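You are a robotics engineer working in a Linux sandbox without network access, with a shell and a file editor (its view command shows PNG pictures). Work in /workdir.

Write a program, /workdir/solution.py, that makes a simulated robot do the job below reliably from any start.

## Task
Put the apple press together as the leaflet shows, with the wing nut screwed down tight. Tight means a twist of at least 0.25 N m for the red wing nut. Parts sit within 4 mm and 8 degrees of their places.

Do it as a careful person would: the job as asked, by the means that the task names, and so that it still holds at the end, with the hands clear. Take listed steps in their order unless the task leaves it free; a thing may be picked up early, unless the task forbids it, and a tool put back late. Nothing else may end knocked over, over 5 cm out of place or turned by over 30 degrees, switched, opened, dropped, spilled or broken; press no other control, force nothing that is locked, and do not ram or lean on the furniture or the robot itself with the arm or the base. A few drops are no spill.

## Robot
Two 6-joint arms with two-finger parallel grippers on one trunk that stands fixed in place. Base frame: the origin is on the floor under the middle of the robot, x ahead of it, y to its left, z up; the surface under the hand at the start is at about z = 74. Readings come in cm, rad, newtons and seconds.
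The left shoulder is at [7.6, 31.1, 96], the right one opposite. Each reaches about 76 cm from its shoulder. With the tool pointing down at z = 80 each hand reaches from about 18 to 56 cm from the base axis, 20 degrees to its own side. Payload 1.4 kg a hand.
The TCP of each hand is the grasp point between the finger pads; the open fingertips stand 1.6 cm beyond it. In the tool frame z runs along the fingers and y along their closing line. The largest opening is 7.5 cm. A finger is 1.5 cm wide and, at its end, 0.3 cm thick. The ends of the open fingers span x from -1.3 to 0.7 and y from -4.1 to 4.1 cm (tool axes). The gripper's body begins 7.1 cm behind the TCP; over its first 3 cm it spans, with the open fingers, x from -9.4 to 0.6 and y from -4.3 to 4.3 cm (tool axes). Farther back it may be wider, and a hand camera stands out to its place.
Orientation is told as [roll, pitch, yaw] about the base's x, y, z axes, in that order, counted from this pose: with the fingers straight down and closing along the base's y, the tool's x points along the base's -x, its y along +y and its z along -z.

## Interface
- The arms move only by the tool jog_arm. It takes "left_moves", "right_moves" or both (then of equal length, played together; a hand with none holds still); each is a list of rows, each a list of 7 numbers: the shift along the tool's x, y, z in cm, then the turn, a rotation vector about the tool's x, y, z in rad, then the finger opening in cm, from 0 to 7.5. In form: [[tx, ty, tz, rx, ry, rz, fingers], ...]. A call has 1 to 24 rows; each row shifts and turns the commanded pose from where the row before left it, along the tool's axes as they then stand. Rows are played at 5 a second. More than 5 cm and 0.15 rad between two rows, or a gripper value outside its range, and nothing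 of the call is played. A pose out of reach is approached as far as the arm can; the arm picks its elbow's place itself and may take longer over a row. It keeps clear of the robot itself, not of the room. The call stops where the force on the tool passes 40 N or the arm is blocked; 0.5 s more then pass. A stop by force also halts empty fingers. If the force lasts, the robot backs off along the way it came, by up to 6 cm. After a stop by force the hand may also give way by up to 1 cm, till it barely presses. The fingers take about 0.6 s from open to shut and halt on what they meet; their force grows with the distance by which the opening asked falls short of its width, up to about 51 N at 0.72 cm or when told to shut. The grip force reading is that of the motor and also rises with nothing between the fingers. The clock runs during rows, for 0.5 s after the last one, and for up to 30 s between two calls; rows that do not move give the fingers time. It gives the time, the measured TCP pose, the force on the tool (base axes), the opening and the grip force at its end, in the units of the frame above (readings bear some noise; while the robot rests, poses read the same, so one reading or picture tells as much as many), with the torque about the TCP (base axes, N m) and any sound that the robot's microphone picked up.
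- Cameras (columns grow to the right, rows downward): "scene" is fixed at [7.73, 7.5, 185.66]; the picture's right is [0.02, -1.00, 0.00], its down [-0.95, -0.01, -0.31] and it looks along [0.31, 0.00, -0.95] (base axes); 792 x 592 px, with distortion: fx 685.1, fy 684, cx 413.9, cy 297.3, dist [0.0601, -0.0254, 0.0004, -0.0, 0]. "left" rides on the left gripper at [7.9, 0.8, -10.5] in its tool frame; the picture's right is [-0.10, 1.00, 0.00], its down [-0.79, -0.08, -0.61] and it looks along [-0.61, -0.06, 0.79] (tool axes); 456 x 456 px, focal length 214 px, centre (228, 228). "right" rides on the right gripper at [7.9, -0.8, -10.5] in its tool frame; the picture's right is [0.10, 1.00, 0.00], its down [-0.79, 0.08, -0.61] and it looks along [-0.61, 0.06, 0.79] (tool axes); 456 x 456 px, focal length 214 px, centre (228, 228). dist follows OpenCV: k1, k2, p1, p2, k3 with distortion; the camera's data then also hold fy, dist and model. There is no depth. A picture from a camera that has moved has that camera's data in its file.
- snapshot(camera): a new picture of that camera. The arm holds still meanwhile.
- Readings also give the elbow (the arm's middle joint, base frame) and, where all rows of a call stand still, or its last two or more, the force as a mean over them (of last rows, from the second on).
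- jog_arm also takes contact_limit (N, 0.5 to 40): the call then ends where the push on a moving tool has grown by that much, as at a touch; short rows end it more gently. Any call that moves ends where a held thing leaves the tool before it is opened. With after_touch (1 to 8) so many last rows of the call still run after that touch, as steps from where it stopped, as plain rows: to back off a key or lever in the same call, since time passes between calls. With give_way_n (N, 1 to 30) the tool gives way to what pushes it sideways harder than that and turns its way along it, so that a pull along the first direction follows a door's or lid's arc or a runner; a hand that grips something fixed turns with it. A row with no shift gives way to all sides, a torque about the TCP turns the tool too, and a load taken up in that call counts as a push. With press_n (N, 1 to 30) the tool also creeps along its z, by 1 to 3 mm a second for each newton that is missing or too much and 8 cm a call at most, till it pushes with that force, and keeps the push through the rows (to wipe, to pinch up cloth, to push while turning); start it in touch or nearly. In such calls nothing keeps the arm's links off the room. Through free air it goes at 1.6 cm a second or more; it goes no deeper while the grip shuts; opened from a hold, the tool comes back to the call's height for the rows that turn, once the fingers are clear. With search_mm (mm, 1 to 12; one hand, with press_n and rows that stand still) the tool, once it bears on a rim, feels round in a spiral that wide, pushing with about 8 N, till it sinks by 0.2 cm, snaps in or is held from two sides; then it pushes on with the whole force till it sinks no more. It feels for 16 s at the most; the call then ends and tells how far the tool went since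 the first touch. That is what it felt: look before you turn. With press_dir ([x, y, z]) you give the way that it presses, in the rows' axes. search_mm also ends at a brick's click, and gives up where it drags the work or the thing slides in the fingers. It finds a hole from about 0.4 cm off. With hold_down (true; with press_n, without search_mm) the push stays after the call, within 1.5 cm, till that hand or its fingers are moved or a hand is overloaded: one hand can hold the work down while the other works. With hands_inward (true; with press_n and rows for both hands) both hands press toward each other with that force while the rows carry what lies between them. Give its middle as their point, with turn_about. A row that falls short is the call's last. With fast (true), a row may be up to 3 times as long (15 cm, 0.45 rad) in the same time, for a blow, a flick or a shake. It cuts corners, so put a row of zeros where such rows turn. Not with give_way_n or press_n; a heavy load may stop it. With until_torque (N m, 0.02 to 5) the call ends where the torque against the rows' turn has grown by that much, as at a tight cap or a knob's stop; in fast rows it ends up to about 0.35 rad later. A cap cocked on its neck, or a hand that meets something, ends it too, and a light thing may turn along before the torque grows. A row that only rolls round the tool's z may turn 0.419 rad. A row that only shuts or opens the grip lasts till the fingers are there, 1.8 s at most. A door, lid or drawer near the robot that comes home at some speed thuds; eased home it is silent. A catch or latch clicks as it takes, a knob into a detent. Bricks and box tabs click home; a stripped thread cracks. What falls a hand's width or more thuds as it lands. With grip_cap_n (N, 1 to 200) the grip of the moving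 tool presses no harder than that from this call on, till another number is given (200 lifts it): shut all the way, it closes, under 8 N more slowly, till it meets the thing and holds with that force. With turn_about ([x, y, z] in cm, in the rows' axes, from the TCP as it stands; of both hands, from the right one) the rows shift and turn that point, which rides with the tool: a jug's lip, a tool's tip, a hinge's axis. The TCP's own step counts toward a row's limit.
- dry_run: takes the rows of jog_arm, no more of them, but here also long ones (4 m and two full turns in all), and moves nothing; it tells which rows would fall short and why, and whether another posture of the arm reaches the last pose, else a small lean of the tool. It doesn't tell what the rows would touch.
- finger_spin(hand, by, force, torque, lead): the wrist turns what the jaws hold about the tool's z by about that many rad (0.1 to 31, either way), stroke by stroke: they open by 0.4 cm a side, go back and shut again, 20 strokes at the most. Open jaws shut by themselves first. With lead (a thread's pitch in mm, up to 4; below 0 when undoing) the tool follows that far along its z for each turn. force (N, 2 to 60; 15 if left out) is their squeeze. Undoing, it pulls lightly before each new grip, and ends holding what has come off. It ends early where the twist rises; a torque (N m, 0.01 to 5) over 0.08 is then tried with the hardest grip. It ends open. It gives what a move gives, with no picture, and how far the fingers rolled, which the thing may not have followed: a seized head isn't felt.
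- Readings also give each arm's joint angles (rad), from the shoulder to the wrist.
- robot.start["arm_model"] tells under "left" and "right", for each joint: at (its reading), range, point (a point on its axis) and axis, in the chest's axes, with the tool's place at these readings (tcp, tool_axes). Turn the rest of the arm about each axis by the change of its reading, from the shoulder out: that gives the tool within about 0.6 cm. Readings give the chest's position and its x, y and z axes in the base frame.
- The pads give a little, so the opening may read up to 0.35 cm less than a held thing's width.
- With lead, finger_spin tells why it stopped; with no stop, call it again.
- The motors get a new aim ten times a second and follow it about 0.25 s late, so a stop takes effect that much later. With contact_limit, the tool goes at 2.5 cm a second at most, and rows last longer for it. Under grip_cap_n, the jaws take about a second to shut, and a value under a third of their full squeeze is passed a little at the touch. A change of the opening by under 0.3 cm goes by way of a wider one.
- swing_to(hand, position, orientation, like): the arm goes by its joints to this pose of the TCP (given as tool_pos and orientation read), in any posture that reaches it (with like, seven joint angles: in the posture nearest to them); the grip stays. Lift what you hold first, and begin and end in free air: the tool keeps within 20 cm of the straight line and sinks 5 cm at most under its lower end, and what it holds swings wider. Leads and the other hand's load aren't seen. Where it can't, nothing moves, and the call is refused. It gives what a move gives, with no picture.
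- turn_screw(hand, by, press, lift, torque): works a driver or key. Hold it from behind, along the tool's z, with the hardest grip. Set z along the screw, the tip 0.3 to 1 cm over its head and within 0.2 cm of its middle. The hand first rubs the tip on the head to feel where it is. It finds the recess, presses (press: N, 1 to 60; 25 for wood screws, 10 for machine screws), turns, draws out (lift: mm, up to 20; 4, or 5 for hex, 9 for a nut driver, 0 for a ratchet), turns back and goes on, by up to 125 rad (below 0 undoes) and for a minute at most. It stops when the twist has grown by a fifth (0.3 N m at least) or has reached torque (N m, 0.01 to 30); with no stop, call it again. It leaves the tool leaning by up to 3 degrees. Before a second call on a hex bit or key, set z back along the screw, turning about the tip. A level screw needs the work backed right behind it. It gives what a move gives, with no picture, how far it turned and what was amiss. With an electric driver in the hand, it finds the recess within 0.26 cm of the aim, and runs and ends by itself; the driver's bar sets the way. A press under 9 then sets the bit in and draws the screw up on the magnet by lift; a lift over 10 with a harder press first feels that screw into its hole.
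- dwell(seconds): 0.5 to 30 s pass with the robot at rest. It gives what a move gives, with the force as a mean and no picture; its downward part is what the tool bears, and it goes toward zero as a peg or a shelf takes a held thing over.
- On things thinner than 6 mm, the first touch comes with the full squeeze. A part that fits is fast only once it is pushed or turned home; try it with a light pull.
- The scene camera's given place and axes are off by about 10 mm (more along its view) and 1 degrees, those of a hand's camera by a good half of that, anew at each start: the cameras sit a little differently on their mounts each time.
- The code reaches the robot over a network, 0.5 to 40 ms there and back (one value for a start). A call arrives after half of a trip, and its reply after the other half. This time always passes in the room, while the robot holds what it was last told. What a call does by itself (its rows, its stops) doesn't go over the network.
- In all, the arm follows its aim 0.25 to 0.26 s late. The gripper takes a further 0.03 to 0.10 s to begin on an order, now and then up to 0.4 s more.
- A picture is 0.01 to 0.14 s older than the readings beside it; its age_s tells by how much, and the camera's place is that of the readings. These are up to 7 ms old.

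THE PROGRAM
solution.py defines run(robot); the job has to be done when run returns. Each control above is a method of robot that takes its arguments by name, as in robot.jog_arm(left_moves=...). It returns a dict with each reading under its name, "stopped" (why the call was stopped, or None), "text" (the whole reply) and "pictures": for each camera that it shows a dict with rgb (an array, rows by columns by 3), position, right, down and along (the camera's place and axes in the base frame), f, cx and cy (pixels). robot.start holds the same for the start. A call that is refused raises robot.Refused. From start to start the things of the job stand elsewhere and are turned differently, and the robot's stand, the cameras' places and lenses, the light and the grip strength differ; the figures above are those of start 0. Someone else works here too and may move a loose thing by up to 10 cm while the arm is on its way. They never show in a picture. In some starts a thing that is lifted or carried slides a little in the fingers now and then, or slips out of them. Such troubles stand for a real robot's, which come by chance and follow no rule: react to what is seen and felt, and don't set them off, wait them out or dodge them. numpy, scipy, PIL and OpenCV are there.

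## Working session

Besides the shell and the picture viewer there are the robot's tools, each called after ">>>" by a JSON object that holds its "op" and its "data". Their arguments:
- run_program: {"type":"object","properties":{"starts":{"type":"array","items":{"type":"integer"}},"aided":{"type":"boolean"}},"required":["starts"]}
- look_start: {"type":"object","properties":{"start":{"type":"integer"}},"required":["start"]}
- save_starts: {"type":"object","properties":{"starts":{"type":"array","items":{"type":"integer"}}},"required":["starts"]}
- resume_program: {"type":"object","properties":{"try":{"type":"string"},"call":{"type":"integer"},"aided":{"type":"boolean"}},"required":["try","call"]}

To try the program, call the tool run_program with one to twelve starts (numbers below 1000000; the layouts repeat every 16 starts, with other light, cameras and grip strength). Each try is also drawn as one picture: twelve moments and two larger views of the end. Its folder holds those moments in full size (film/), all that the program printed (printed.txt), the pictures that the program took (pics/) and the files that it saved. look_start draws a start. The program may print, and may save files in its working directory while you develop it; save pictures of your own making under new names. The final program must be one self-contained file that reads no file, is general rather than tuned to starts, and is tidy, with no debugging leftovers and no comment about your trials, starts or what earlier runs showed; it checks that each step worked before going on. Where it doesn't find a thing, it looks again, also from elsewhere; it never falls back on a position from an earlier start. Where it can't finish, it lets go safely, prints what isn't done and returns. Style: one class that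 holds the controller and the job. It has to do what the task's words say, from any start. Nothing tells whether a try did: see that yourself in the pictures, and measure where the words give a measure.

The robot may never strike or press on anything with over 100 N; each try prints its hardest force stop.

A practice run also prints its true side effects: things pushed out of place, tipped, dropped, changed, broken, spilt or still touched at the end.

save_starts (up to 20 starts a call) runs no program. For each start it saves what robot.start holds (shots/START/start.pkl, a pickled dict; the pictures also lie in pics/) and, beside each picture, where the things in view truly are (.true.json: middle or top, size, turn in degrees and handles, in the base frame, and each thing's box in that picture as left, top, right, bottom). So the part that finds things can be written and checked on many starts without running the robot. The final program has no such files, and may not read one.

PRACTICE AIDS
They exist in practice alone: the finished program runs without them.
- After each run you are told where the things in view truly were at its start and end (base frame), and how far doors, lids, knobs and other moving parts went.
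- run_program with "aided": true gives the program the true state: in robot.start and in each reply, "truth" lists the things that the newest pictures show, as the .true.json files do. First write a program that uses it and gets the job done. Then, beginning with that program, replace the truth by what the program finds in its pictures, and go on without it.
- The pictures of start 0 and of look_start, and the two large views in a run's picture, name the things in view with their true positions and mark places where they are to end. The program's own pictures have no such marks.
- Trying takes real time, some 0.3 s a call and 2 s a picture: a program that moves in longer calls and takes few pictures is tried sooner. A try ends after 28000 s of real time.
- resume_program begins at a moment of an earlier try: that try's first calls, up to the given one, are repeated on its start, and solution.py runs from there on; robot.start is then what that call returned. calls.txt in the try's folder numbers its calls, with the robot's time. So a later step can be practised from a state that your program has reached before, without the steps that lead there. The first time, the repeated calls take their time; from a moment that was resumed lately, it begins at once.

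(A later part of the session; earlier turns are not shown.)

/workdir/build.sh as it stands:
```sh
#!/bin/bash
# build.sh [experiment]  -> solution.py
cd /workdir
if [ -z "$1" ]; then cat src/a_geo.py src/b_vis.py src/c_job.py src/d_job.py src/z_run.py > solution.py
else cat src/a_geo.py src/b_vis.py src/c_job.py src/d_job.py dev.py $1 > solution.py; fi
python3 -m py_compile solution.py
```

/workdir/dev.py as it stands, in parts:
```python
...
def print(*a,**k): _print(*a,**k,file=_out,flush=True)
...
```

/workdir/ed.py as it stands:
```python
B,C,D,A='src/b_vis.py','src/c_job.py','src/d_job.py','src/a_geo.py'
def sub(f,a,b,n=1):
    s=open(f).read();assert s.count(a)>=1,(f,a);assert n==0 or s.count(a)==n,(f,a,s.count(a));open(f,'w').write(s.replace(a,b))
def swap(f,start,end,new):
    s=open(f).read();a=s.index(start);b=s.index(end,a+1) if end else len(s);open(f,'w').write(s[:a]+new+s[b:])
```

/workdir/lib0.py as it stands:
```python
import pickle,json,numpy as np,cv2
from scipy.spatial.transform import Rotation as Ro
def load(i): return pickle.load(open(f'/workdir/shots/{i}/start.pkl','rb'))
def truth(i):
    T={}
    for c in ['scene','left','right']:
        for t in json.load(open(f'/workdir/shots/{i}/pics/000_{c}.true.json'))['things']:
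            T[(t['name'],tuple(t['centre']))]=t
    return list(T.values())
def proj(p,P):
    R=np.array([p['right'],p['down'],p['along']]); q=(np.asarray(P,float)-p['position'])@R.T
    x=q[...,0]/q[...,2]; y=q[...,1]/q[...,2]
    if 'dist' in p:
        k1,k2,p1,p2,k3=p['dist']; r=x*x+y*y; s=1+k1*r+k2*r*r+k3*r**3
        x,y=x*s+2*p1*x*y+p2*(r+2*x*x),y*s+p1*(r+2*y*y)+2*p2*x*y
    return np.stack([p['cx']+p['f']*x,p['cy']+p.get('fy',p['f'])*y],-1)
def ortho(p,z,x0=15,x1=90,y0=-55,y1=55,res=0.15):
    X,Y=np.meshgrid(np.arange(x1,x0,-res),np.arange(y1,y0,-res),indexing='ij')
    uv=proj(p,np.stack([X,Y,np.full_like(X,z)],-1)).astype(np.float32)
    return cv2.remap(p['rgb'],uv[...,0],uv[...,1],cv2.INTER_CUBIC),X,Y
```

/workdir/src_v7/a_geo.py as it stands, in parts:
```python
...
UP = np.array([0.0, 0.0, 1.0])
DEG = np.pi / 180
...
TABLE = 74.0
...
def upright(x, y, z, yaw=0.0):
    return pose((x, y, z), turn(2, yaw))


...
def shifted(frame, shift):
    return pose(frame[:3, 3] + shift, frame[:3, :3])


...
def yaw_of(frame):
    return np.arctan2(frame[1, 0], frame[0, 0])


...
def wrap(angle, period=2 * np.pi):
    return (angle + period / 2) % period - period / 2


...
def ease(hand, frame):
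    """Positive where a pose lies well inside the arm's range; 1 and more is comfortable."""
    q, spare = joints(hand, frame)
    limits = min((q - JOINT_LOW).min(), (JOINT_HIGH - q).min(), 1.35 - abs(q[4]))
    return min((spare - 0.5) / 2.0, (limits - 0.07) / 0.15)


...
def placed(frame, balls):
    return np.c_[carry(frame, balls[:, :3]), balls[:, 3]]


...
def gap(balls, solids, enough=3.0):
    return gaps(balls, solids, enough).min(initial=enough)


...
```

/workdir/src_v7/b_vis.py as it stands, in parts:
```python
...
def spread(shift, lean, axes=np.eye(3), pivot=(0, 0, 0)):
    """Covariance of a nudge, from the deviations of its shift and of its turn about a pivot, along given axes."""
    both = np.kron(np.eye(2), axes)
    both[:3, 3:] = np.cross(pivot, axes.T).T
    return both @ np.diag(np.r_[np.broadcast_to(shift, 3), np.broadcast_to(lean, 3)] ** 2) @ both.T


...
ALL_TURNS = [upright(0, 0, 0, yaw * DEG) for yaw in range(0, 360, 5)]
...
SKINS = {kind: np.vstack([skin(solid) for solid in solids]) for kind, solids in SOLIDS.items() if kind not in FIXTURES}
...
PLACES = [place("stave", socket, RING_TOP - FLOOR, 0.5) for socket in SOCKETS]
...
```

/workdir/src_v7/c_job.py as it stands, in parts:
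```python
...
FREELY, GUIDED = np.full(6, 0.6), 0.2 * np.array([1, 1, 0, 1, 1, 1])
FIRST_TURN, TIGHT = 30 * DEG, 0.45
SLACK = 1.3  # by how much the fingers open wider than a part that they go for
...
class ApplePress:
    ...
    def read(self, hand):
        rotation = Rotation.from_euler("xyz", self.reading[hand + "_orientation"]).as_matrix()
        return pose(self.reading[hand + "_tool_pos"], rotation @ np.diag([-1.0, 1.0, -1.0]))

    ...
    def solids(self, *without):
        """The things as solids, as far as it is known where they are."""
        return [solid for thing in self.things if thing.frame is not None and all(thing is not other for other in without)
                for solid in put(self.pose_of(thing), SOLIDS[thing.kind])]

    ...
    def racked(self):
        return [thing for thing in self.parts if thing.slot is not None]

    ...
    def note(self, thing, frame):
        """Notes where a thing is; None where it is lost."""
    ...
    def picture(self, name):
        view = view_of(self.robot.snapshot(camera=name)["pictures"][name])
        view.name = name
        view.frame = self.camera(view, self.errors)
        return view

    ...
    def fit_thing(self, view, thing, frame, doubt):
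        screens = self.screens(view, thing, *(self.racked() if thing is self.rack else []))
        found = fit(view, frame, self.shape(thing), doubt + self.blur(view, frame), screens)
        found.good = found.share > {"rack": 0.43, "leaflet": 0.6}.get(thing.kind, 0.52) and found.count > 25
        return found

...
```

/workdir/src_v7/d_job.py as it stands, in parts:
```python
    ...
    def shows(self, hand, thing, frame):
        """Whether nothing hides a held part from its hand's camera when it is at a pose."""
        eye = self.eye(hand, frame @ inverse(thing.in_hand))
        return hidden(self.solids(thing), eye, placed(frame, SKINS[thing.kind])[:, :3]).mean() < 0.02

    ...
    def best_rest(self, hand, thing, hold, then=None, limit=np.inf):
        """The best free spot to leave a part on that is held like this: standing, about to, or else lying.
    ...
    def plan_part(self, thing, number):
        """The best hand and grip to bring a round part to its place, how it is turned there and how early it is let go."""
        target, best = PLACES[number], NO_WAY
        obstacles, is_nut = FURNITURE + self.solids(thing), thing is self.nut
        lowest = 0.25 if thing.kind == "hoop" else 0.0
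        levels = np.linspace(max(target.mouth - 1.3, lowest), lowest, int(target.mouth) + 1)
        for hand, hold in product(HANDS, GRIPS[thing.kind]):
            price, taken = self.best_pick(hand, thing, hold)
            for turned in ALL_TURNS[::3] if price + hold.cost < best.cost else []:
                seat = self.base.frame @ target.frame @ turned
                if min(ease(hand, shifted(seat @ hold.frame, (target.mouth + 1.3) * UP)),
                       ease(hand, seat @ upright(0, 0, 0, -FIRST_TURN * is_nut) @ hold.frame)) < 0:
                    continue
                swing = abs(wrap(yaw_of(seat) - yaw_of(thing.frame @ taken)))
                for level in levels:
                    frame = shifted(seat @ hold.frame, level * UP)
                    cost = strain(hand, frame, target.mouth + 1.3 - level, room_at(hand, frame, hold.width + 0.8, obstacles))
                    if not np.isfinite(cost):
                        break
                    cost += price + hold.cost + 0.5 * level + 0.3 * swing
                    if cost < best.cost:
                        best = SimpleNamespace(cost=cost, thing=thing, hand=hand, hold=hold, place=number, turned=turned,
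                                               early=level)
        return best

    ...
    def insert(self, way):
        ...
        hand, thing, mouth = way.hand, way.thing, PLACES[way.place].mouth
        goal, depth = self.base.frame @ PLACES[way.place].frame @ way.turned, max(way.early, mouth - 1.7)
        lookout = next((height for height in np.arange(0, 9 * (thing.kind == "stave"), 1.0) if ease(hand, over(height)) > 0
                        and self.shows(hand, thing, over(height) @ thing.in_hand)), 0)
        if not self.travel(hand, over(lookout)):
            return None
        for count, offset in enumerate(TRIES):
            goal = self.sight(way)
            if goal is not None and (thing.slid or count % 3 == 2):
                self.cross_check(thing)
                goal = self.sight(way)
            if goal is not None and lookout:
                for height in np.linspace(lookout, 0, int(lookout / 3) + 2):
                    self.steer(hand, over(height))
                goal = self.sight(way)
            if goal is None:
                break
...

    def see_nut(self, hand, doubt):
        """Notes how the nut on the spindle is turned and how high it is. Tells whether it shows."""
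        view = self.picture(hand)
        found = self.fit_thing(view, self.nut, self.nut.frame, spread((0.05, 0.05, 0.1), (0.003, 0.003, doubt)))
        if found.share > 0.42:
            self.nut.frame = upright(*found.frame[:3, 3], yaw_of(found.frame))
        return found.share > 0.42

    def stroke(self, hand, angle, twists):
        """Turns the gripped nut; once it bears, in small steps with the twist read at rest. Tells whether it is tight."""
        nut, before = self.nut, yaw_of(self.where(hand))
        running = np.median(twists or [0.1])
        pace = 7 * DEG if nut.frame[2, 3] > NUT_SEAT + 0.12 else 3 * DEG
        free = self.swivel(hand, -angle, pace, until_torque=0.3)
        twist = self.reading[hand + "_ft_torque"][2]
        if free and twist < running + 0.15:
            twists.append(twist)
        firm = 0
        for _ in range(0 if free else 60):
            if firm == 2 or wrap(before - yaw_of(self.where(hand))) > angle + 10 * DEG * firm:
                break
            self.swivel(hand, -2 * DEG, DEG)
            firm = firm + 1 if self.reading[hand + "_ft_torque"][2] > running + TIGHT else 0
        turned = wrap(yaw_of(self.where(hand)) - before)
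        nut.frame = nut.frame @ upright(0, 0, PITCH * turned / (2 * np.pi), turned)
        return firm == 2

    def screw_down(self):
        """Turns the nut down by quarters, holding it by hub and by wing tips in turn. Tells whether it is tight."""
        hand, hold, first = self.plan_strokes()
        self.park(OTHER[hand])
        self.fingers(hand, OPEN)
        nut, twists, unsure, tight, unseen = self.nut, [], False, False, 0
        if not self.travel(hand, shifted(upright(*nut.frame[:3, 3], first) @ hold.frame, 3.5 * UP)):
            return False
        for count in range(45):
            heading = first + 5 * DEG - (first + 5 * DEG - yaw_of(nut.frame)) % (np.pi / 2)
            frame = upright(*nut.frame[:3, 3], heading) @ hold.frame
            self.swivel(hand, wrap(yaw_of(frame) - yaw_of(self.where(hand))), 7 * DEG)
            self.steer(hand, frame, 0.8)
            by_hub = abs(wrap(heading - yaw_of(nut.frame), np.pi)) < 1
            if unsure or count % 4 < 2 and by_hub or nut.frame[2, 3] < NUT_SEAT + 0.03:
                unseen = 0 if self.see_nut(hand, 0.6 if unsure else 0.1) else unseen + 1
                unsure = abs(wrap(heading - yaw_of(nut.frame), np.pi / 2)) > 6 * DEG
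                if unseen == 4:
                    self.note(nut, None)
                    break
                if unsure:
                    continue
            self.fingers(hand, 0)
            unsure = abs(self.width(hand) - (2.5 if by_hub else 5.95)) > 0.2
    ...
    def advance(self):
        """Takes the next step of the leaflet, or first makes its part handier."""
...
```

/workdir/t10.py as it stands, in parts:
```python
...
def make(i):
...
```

```bash
cd /workdir && cat > e.py <<'EOF'
from ed import *
swap(D,'    def see_nut(','    def stroke(','''    def see_nut(self, hand, unsure):
        """Notes how the nut on the spindle is turned and how high it is. Tells whether it shows."""
        view, doubt = self.picture(hand), spread((0.05, 0.05, 0.1), (0.003, 0.003, 0.15))
        fits = [self.fit_thing(view, self.nut, self.nut.frame @ turned, doubt) for turned in ALL_TURNS[:36 * unsure + 1:4]]
        found = max(fits, key=lambda found: found.merit)
        if found.share > 0.42:
            self.nut.frame = upright(*found.frame[:3, 3], yaw_of(found.frame))
        return found.share > 0.42

''')
sub(D,'self.see_nut(hand, 0.6 if unsure else 0.1)','self.see_nut(hand, unsure)')
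sub(D,'nut, twists, unsure, tight, unseen = self.nut, [], False, False, 0','nut, twists, unsure, tight, unseen = self.nut, [], True, False, 0')
sub(D,'(thing.slid or count % 3 == 2)','(thing.slid or count % 3 == (0 if thing is self.nut else 2))')
sub(D,'''                if min(ease(hand, shifted(seat @ hold.frame, (target.mouth + 1.3) * UP)),
                       ease(hand, seat @ upright(0, 0, 0, -FIRST_TURN * is_nut) @ hold.frame)) < 0:
                    continue
''','''                last = seat @ upright(0, 0, 0, -FIRST_TURN * is_nut) @ hold.frame
                if min(ease(hand, frame) for frame in (shifted(seat @ hold.frame, (target.mouth + 1.3) * UP), last,
                                                       shifted(last, 3.5 * UP))) < 0:
                    continue
''')
sub(C,'FIRST_TURN, TIGHT = 30 * DEG','FIRST_TURN, TIGHT = 50 * DEG')
EOF
python3 e.py; ./build.sh; cat > t36.py <<'EOF'
# nut + hoop plans only
import sys;A=sys.argv[1:];sys.argv=sys.argv[:1];__name__='x'
exec(open('t10.py').read())
for i in map(int,A):
    j=make(i);o=[]
    for k,t in enumerate(j.parts):
        if k in (10,14,15):
            w=j.plan_part(t,k);o.append('%s %s'%(t.kind,'NOWAY' if not np.isfinite(w.cost) else '%s%d:%.0f'%(w.hand[0],round(np.arccos(-w.hold.frame[2,2])/DEG),w.cost)))
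        t.slot=None;t.frame=j.base.frame@PLACES[k].frame;t.place=k
    print(i,' '.join(o),end=' | ')
EOF
python3 t36.py 0 1 2 3 4 5 6 7 & python3 t36.py 8 9 10 11 12 14 15 > o2.txt; wait; cat o2.txt
```

```text
0 hoop l25:4 collar r25:3 nut r25:4 | 1 hoop l35:4 collar l45:5 nut NOWAY | 2 hoop l40:4 collar r30:4 nut r40:4 | 3 hoop l20:4 collar r25:3 nut r25:4 | 4 hoop l45:5 collar r40:5 nut r45:4 | 5 hoop l35:4 collar r30:4 nut r35:4 | 6 hoop l25:4 collar l45:5 nut l40:4 | 7 hoop l25:4 collar r25:3 nut r30:6 | 8 hoop l40:4 collar r45:5 nut l50:4 | 9 hoop l15:3 collar r30:4 nut r30:3 | 10 hoop l10:3 collar l25:3 nut r15:3 | 11 hoop l10:3 collar l40:5 nut NOWAY | 12 hoop l10:3 collar r15:3 nut l35:4 | 14 hoop l25:4 collar r25:3 nut r25:4 | 15 hoop l25:4 collar l50:27 nut r25:3 | 
```

```bash
cd /workdir && cat > e.py <<'EOF'
from ed import *
sub(D,'''                if min(ease(hand, frame) for frame in (shifted(seat @ hold.frame, (target.mouth + 1.3) * UP), last,
                                                       shifted(last, 3.5 * UP))) < 0:
                    continue
                swing = abs(wrap(yaw_of(seat) - yaw_of(thing.frame @ taken)))
''','''                if min(ease(hand, shifted(seat @ hold.frame, (target.mouth + 1.3) * UP)), ease(hand, last)) < 0:
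                    continue
                swing = abs(wrap(yaw_of(seat) - yaw_of(thing.frame @ taken)))
                cramped = np.clip(-ease(hand, shifted(last, 3.8 * UP)), 0, 2)
''')
sub(D,'0.5 * level + 0.3 * swing','0.5 * level + 0.3 * swing + 6 * cramped')
sub(C,'FIRST_TURN, TIGHT = 50 * DEG','FIRST_TURN, TIGHT = 40 * DEG')
EOF
python3 e.py; ./build.sh; sed -i "s/,w.cost)))/,w.cost)+' e%.1f'%ease(w.hand,shifted(j.base.frame@PLACES[k].frame@w.turned@upright(0,0,0,-FIRST_TURN*(k==15))@w.hold.frame,3.8*UP))))/; s/(10,14,15)/(15,)/" t36.py;  python3 t36.py 0 1 2 3 4 5 6 7 & python3 t36.py 8 9 10 11 12 14 15 > o2.txt; wait; cat o2.txt; python3 - <<'EOF'
from lib0 import truth
print([(t['name'],t['centre'],t['yaw']) for t in truth(11) if 'stave' not in t['name']])
EOF
grep -h "" bases.json | cut -c1-600
```

```text
0 nut r25:4 e0.2 | 1 nut r50:9 e-0.7 | 2 nut r40:4 e1.0 | 3 nut r25:4 e0.9 | 4 nut r45:4 e0.9 | 5 nut r35:4 e0.0 | 6 nut l40:4 e2.7 | 7 nut r30:6 e1.9 | 8 nut l45:4 e0.2 | 9 nut r30:3 e0.2 | 10 nut r15:3 e0.5 | 11 nut r50:5 e0.1 | 12 nut l35:4 e1.6 | 14 nut r25:4 e0.2 | 15 nut r25:3 e0.2 | [('steel hoop', [59.1, 39.1, 74.9], -177.0), ('round pressing plate', [43.9, -7.9, 76.1], -21.0), ('spacer block', [46.3, -26.2, 75.7], 162.0), ('spacer block', [44.6, -18.4, 75.7], 8.0), ('brass thrust collar', [56.1, -9.7, 74.6], -176.0), ('red wing nut', [52.8, -26.8, 75.5], 82.0)]
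{"0": [49.4, -3.5, 0.0], "1": [59.3, 6.1, 0.0], "2": [54.5, -8.6, 0.0], "3": [49.4, -3.4, 0.0], "4": [59.6, -3.5, 0.0], "5": [54.5, -3.4, 0.0], "6": [54.4, 11.4, 0.0], "7": [49.5, -3.5, 0.0], "8": [59.6, 1.5, 0.0], "9": [49.4, 1.5, 0.0], "10": [44.5, -3.4, 0.0], "11": [54.4, 11.6, 0.0], "12": [44.5, -3.2, 0.0], "13": [44.5, -3.4, 0.0], "14": [49.5, -3.8, -2.0], "15": [49.5, -3.5, 0.0]}
```

```bash
cd /workdir && python3 - <<'EOF'
from lib0 import truth
import json,numpy as np
B=json.load(open('bases.json'))
for i in range(16):
    T=truth(i);b=np.array(B[str(i)][:2]);s=[t['centre'][:2] for t in T if t['name']=='beech stave']
    print(i,b.round(),'rack',(np.mean(s,0)-b).round() if s else '',' '.join('%s(%d,%d)'%(t['name'].split()[-1][:3],*(np.array(t['centre'][:2])-b).round()) for t in T if 'stave' not in t['name']))
EOF
```

```text
0 [49. -4.] rack [-9. 27.] hoo(8,19) pla(-7,-22) blo(-13,-32) blo(7,-17) col(-18,-8) nut(-4,-40)
1 [59.  6.] rack [-10.  24.] hoo(9,32) pla(5,-20) blo(-14,-39) blo(-4,-30) col(-7,-22) nut(5,-31)
2 [54. -9.] rack [-14.  27.] hoo(4,23) pla(-2,-36) blo(-11,-16) blo(6,-22) col(-12,-26) nut(14,-26)
3 [49. -3.] rack [-13.  27.] hoo(3,33) pla(-1,-32) blo(-18,-20) blo(-20,-6) col(-13,-27) nut(4,-16)
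4 [60. -4.] rack [-12.  28.] hoo(5,24) pla(9,-24) blo(-12,-27) blo(0,-15) col(-11,-16) nut(-19,-2)
5 [54. -3.] rack [-14.  27.] hoo(10,33) pla(-17,-18) blo(-10,-27) blo(-8,-36) col(6,-14) nut(4,-22)
6 [54. 11.] rack [-14.  25.] hoo(10,31) pla(-6,-32) blo(-15,-17) blo(11,-32) col(14,8) nut(2,-17)
7 [50. -4.] rack [-15.  26.] hoo(8,26) pla(-15,-23) blo(12,-36) blo(-18,-6) col(-4,-34) nut(12,-26)
8 [60.  2.] rack [-11.  29.] hoo(7,21) pla(-4,-25) blo(-16,-38) blo(12,-33) col(8,-24) bas(-1,0)
9 [49.  2.] rack [-14.  23.] hoo(3,30) pla(-13,-19) blo(-18,-6) blo(7,-24) col(-3,-34) nut(-1,-21)
10 [44. -3.] rack [-10.  26.] hoo(8,34) pla(-9,-23) blo(6,-20) blo(19,-30) col(1,21) nut(3,-33)
11 [54. 12.] rack [-13.  26.] hoo(5,28) pla(-10,-20) blo(-8,-38) blo(-10,-30) col(2,-21) nut(-2,-38)
12 [44. -3.] rack [-16.  26.] hoo(4,27) pla(-11,-22) blo(-5,-40) blo(3,-22) col(-20,-21) nut(14,7)
13 [44. -3.] rack [-14.  29.] hoo(14,35) pla(-7,-20) blo(17,-33) blo(-11,-32) col(9,-22)
14 [50. -4.] rack [-8. 32.] hoo(9,23) pla(-7,-19) blo(26,-28) blo(13,-35) col(13,-17) nut(-17,-24)
15 [50. -4.] rack [-13.  29.] hoo(5,28) pla(-15,-18) blo(-8,-35) blo(11,-29) col(14,4) nut(8,-17)
```

```bash
cd /workdir && cat > t37.py <<'EOF'
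# random places of round parts / standing staves: does the planner get them in?
import sys;A=sys.argv[1:];sys.argv=sys.argv[:1];__name__='x'
exec(open('t10.py').read())
import copy
rg=np.random.default_rng(int(A[0]));N=int(A[1]);res=Counter()
class Stop(Exception): pass
for i in map(int,A[2:]):
  j0=make(i)
  for n in range(N):
    j=copy.copy(j0);j.things=[copy.copy(t) for t in j0.things];j.base,j.leaflet,j.rack=j.things[:3];j.parts=j.things[3:];j.hoop,j.nut=j.parts[10],j.parts[-1];j.misses=Counter()
    k=[10,11,12,14,15,15,int(rg.integers(10))][n%7];th=j.parts[k];order=[7,6,8,9,0,5,4,1,2,3]
    for m,t in enumerate(j.parts[:k]):
        p=order[m] if m<10 else m;t.slot=None;t.frame=j.base.frame@PLACES[p].frame;t.place=p
    th.slot=None
    while True:
        x,y=(rg.uniform(45,72),rg.uniform(5,48)) if k==10 else (rg.uniform(29,74),rg.uniform(-48,25))
        th.frame=upright(x,y,TABLE+5*(k<10),rg.uniform(0,6.3))
        if gap(placed(th.frame,SKINS[th.kind]),j.solids(th))>2 and x<j.leaflet.frame[0,3]+(99 if abs(y-j.leaflet.frame[1,3])>24 else 0): break
    o=[]
    def install(w): o.append('in %s'%w.hand[0]);raise Stop
    def pick(w): j.w=w;return True
    def set_down(t,then=None):
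        r=j.best_rest(j.w.hand,t,j.w.hold,then);j.note(t,upright(*r.frame[:2,3],TABLE+5*(k<10),yaw_of(r.frame)));o.append('%s>%s'%(j.w.hand[0],r.frame[:2,3].round()));return True
    j.install,j.pick,j.set_down=install,pick,set_down
    if k<10:
        for t in j.racked(): t.slot=None;t.frame=None;t.kind='gone'
    try:
        for _ in range(4): j.advance()
        o.append('LOOP')
    except Stop: pass
    except RuntimeError: o.append('NONE')
    res[o[-1][:2]+str(len(o))]+=1
    if len(o)>1 or o[0]=='NONE': print(i,th.kind,k,'(%d,%d)'%(x,y),' '.join(o),flush=True)
print(res)
EOF
(timeout 570 python3 t37.py 1 21 1 6 10 > o1.txt 2>&1 & timeout 570 python3 t37.py 2 21 11 2 8 > o2.txt 2>&1; wait); cat o1.txt o2.txt | cut -c1-150
```

```text
1 stave 5 (72,-2) NONE
Counter({'in1': 62, 'NO1': 1})
11 nut 15 (66,-8) r>[ 45. -21.] in l
Counter({'in1': 62, 'in2': 1})
```

```bash
cd /workdir && for s in 80 81 82 84 87 88; do grep "   swivel" runs/032_start$s/dbg.txt | tail -26 | awk -v s=$s 'BEGIN{printf "%s: ",s}{printf "%s/%s/%s ",$3,substr($5,1,1),$6}END{print ""}' | cut -c1-330; done
```

```text
80: -91/5/0.12 -91/2/0.04 -92/5/0.09 -91/2/0.11 -90/5/0.1 -91/2/0.11 -91/5/0.1 -91/2/0.06 -91/5/0.1 -91/2/0.08 -91/5/0.1 -91/2/0.11 -91/5/0.04 -91/2/-0.11 -2/2/0.2 -2/2/0.23 -2/2/0.34 -2/2/0.39 -2/2/0.48 -2/2/0.44 -2/2/0.46 -89/5/-0.36 -2/5/0.16 -2/5/0.41 -2/5/0.63 -2/5/0.73 
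81: -91/2/0.08 -92/5/0.07 -90/2/0.09 -92/5/0.05 -91/2/0.11 -90/5/0.1 -91/2/0.08 -90/5/0.11 -91/2/0.13 -91/5/0.07 -90/2/0.1 -90/5/0.14 -91/2/0.08 -90/5/0.07 -90/2/0.1 -91/5/0.09 -91/2/0.05 -91/5/0.07 -91/2/0.04 -92/5/0.05 -91/2/0.05 -91/5/-0.2 -2/5/0.27 -2/5/0.44 -2/5/0.71 -2/5/0.68 
82: -90/5/0.12 -91/2/0.12 -91/5/0.09 -91/2/0.11 -90/5/0.07 -91/2/0.11 -91/5/0.09 -91/2/0.09 -91/5/0.08 -91/2/0.09 -91/5/0.06 -91/2/0.09 -90/5/0.08 -91/2/0.05 -91/5/0.12 -91/2/0.02 -90/5/0.09 -88/2/0.31 -94/5/-0.16 -2/5/0.36 -2/5/0.38 -2/5/0.42 -2/5/0.43 -2/5/0.53 -2/5/0.63 -2/5/0.8 
84: -2/2/0.33 -2/2/0.32 -2/2/0.43 -2/2/0.45 -2/2/0.51 -2/2/0.5 -2/2/0.49 -2/2/0.41 -2/2/0.62 -2/2/0.39 -2/2/0.34 -2/2/0.25 -2/2/0.32 -2/2/0.51 -16/2/-0.07 -2/2/0.39 -2/2/0.52 -2/2/0.48 -2/2/0.39 -2/2/0.41 -2/2/0.37 -2/2/0.31 -2/2/0.38 -2/2/0.31 -2/2/0.67 -2/2/0.59 
87: -92/5/0.1 -91/2/0.06 -92/5/0.06 -91/2/0.05 -91/5/0.09 -91/2/0.11 -91/5/0.11 -91/2/0.07 -91/5/0.08 -91/2/0.08 -92/5/0.09 -91/2/0.07 -91/5/0.02 -91/2/0.06 -93/5/0.08 -91/2/0.06 -91/5/0.17 -92/2/-0.1 -2/2/0.32 -2/2/0.38 -2/2/0.41 -2/2/0.46 -2/2/0.55 -2/2/0.5 -2/2/0.62 -2/2/0.67 
88: -90/5/0.11 -90/2/0.1 -90/5/0.13 -90/2/0.11 -90/5/0.07 -90/2/0.09 -93/5/0.09 -90/2/0.05 -91/5/0.07 -90/2/0.03 -92/5/0.09 -90/2/0.05 -91/5/0.08 -90/2/0.08 -90/5/0.11 -91/2/0.09 -90/5/0.14 -92/2/-0.1 -2/2/0.28 -2/2/0.23 -2/2/0.31 -2/2/0.36 -2/2/0.68 -2/2/0.5 -2/2/0.55 -2/2/0.56 
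```

```bash
cd /workdir; awk 'length>120{print FILENAME":"FNR": "length}' src/*.py | wc -l; awk 'length>120{print FILENAME":"FNR":"$0}' src/*.py; python3 -m pyflakes solution.py 2>&1 | head; python3 - <<'EOF'
import re,ast
s=open('solution.py').read();t=ast.parse(s)
names=set()
for n in ast.walk(t):
    if isinstance(n,ast.FunctionDef): names.add(n.name)
for n in t.body:
    if isinstance(n,ast.Assign):
        for x in ast.walk(n.targets[0]):
            if isinstance(x,ast.Name): names.add(x.id)
print([n for n in names if len(re.findall(r'\b'+n+r'\b',s))<2])
EOF
```

```text
46
src/a_geo.py:320:        lengths = np.linalg.norm(points[:, None] - points, axis=2) + 30 * np.arccos(np.minimum(np.abs(turns @ turns.T), 1))
src/b_vis.py:256:                best = SimpleNamespace(frame=nudged(frame, step), doubt=left[:6, :6], share=good.mean(), count=len(good),
src/b_vis.py:285:               tube(HERE, TRAY_RADIUS, -2, RIM_TOP - RING_TOP, 9.5), box(pose((-11, 0, -1.3)), (1.5, 1.8, 1.1)), SPINDLE]
src/b_vis.py:299:    "nut": [tube(HERE, 1.25, 0.08, 1.85, 0.6, (1, -1, 0)), *(prism(turned, WING, 0.35, (1, -1, 0)) for turned in HALF_TURNS)],
src/b_vis.py:316:           for kind, seat in (("plate", FLOOR), ("spacer", 82.3), ("spacer", 85.8), ("collar", 89.3), ("nut", NUT_START))]
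src/b_vis.py:364:    """For each pixel, from 1 where it has a thing's colour to -1 where it hasn't. Colours count from the bare table's."""
src/b_vis.py:406:    rim = np.array([row for way in (1, -1) for tick in ticks for row in ((0, way, tick, 0, way, 0), (0, tick, way, 0, 0, way))])
src/b_vis.py:443:    """Counts a picture in. The part's colour counts little off the table or before things alike, least before its twins."""
src/b_vis.py:451:    votes[votes > 0] *= np.where(hidden(twins, eye, ends, 0.6), 0.1, np.where(beyond | hidden(alike, eye, ends, 0.3), 0.4, 1))
src/b_vis.py:470:    """Whether the solids would bear a part at a pose: it is on them, not in them, with its middle over what it touches."""
src/b_vis.py:477:    return cv2.pointPolygonTest(cv2.convexHull(points[touching, :2].astype(np.float32)), points.mean(0)[:2].tolist(), True) > -0.8
src/b_vis.py:481:    """The best-voted point that could bear a part, within reach of a centre and away from those tried, and its votes."""
src/b_vis.py:501:    rotations = Rotation.from_rotvec(random.uniform(0, 2 * np.pi, (count, 1)) * UP).as_matrix() @ random.choice(RESTING, count)
src/b_vis.py:507:        best = np.concatenate([np.argsort(np.where(loose == sort, -merits, np.inf))[:keep // 2] for sort in (False, True)])
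src/b_vis.py:511:        rotations, positions, loose = turns @ rotations[best, None], positions[best, None] + 0.6 * nudges[..., :3], loose[best]
src/b_vis.py:513:        rotations, positions, merits = (values[np.arange(keep), merits.argmax(1)] for values in (rotations, positions, merits))
src/c_job.py:17:    return [grip(point, heading, tilt, width, cost + 6 * pad, pad) for tilt in range(-120, 151, 15) for pad in (0.6, 1.3, 1.6)]
src/c_job.py:34:    "plate": any_grips((0, 0, 3.2), 0, 4.0) + [grip((-3.6, 0, 0.9), 0, 90, 1.8, 4, 0.7, side * np.pi / 2) for side in (1, -1)],
src/c_job.py:45:TRIES = 0.14 * np.array([(0, 0), (0, 0), (0, 0), (1, 0), (-1, 0), (0, 0), (2, 0), (-2, 0), (0, 1), (0, -1), (3, 0), (-3, 0)])
src/c_job.py:82:DEVIATIONS = np.repeat([2.0, 0.1, 1.0, 0.015] + 2 * [0.03, 0.0003, 0.25, 0.45, 0.01], [2, 1, 3, 3] + 2 * [6, 3, 3, 3, 3])
src/c_job.py:138:        return [solid for thing in self.things if thing.frame is not None and all(thing is not other for other in without)
src/c_job.py:319:        found = fit(view, self.base.frame, base_shape, slope @ self.doubt @ slope.T + (12 if pressing else 2) * UNMODELLED,
src/c_job.py:346:            frame = tool((0, 0, 0), bearing(hand, target) + self.random.uniform(-1, 1), self.random.uniform(5, 55) * DEG)
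src/c_job.py:357:        """Some vantages that are unlike each other in their postures and, weighted by `parallax`, in their lines of sight."""
src/c_job.py:359:        postures = np.reshape([np.r_[joints(hand, frame)[0], parallax * unit(self.eye(hand, frame) - target) * [1, 1, 0.5]]
src/c_job.py:430:        homes = [self.base.frame @ PLACES[number].frame for number in self.open_places() if PLACES[number].kind == thing.kind]
src/c_job.py:431:        slots = [slot for slot in RACK_PLACES if thing.kind == "stave" and all(slot is not other.slot for other in self.parts)]
src/c_job.py:436:        homes = [frame for frame in self.homes(thing) if gap(np.r_[spot, 0][None], put(frame, SOLIDS[thing.kind]), 5) < 4]
src/c_job.py:476:        """Looks for a lost part, however it may lie: wherever the pictures agree on its colour, and where it last was."""
src/d_job.py:24:            straight, leaning = (fit(view, thing.frame, self.shape(thing), spread(0.12, (0.02, lean, 0.01), thing.frame[:3, :3], -3 * UP),
src/d_job.py:72:        plain = thing.kind == "hoop" or thing.kind == "stave" and not thing.checked and self.shows(view.name, thing, frame)
src/d_job.py:89:        """Has the other hand's camera look at a held part from the side, as its own can hardly tell how far off it is."""
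src/d_job.py:100:        doubt = spread((0.5, 0.05, 0.1), (0.01, 0.04, 0.01), np.c_[ray, across, np.cross(ray, across)], middle - held[:3, 3])
src/d_job.py:130:            nudge = nudge_between(above(ordered), above(following)) + gain * nudge_between(self.read(hand), above(ordered))
src/d_job.py:161:        for (rank, spot), lean, askew in product(enumerate(spots[:20]), REST_LEANS[thing.kind], np.arange(-2.4, 2.5, 0.4)):
src/d_job.py:204:        """The best hand and grip to bring a round part to its place, how it is turned there and how early it is let go."""
src/d_job.py:220:                    cost = strain(hand, frame, target.mouth + 1.3 - level, room_at(hand, frame, hold.width + 0.8, obstacles))
src/d_job.py:225:                        best = SimpleNamespace(cost=cost, thing=thing, hand=hand, hold=hold, place=number, turned=turned,
src/d_job.py:282:        """Starts the held part into its place, trying it a little to this side and that. Gives the place's pose, or None.
src/d_job.py:291:        lookout = next((height for height in np.arange(0, 9 * (thing.kind == "stave"), 1.0) if ease(hand, over(height)) > 0
src/d_job.py:339:            self.steer(way.hand, shifted(self.where(way.hand), side + (goal - self.pose_of(way.thing))[:3, 3] * [1, 1, 0]))
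src/d_job.py:409:        fits = [self.fit_thing(view, self.nut, self.nut.frame @ turned, doubt) for turned in ALL_TURNS[:36 * unsure + 1:4]]
src/d_job.py:416:        """Turns the gripped nut; once it bears, in small steps with the twist read at rest. Tells whether it is tight."""
src/d_job.py:476:        for things in [[thing] for thing in self.loose(kind) if thing.slot is None] + [self.racked()] * bool(self.racked()):
src/d_job.py:517:                self.rise(hand, TABLE - 0.5 - placed(self.pose_of(thing), SKINS[thing.kind])[:, 2].min(), contact_limit=8)
src/d_job.py:524:        return [f"{count} x {kind} not in place" for kind, count in missing.items()] + ["nut not tight"] * (not self.tight)
python3.13: No module named pyflakes
['run', '__init__']
```

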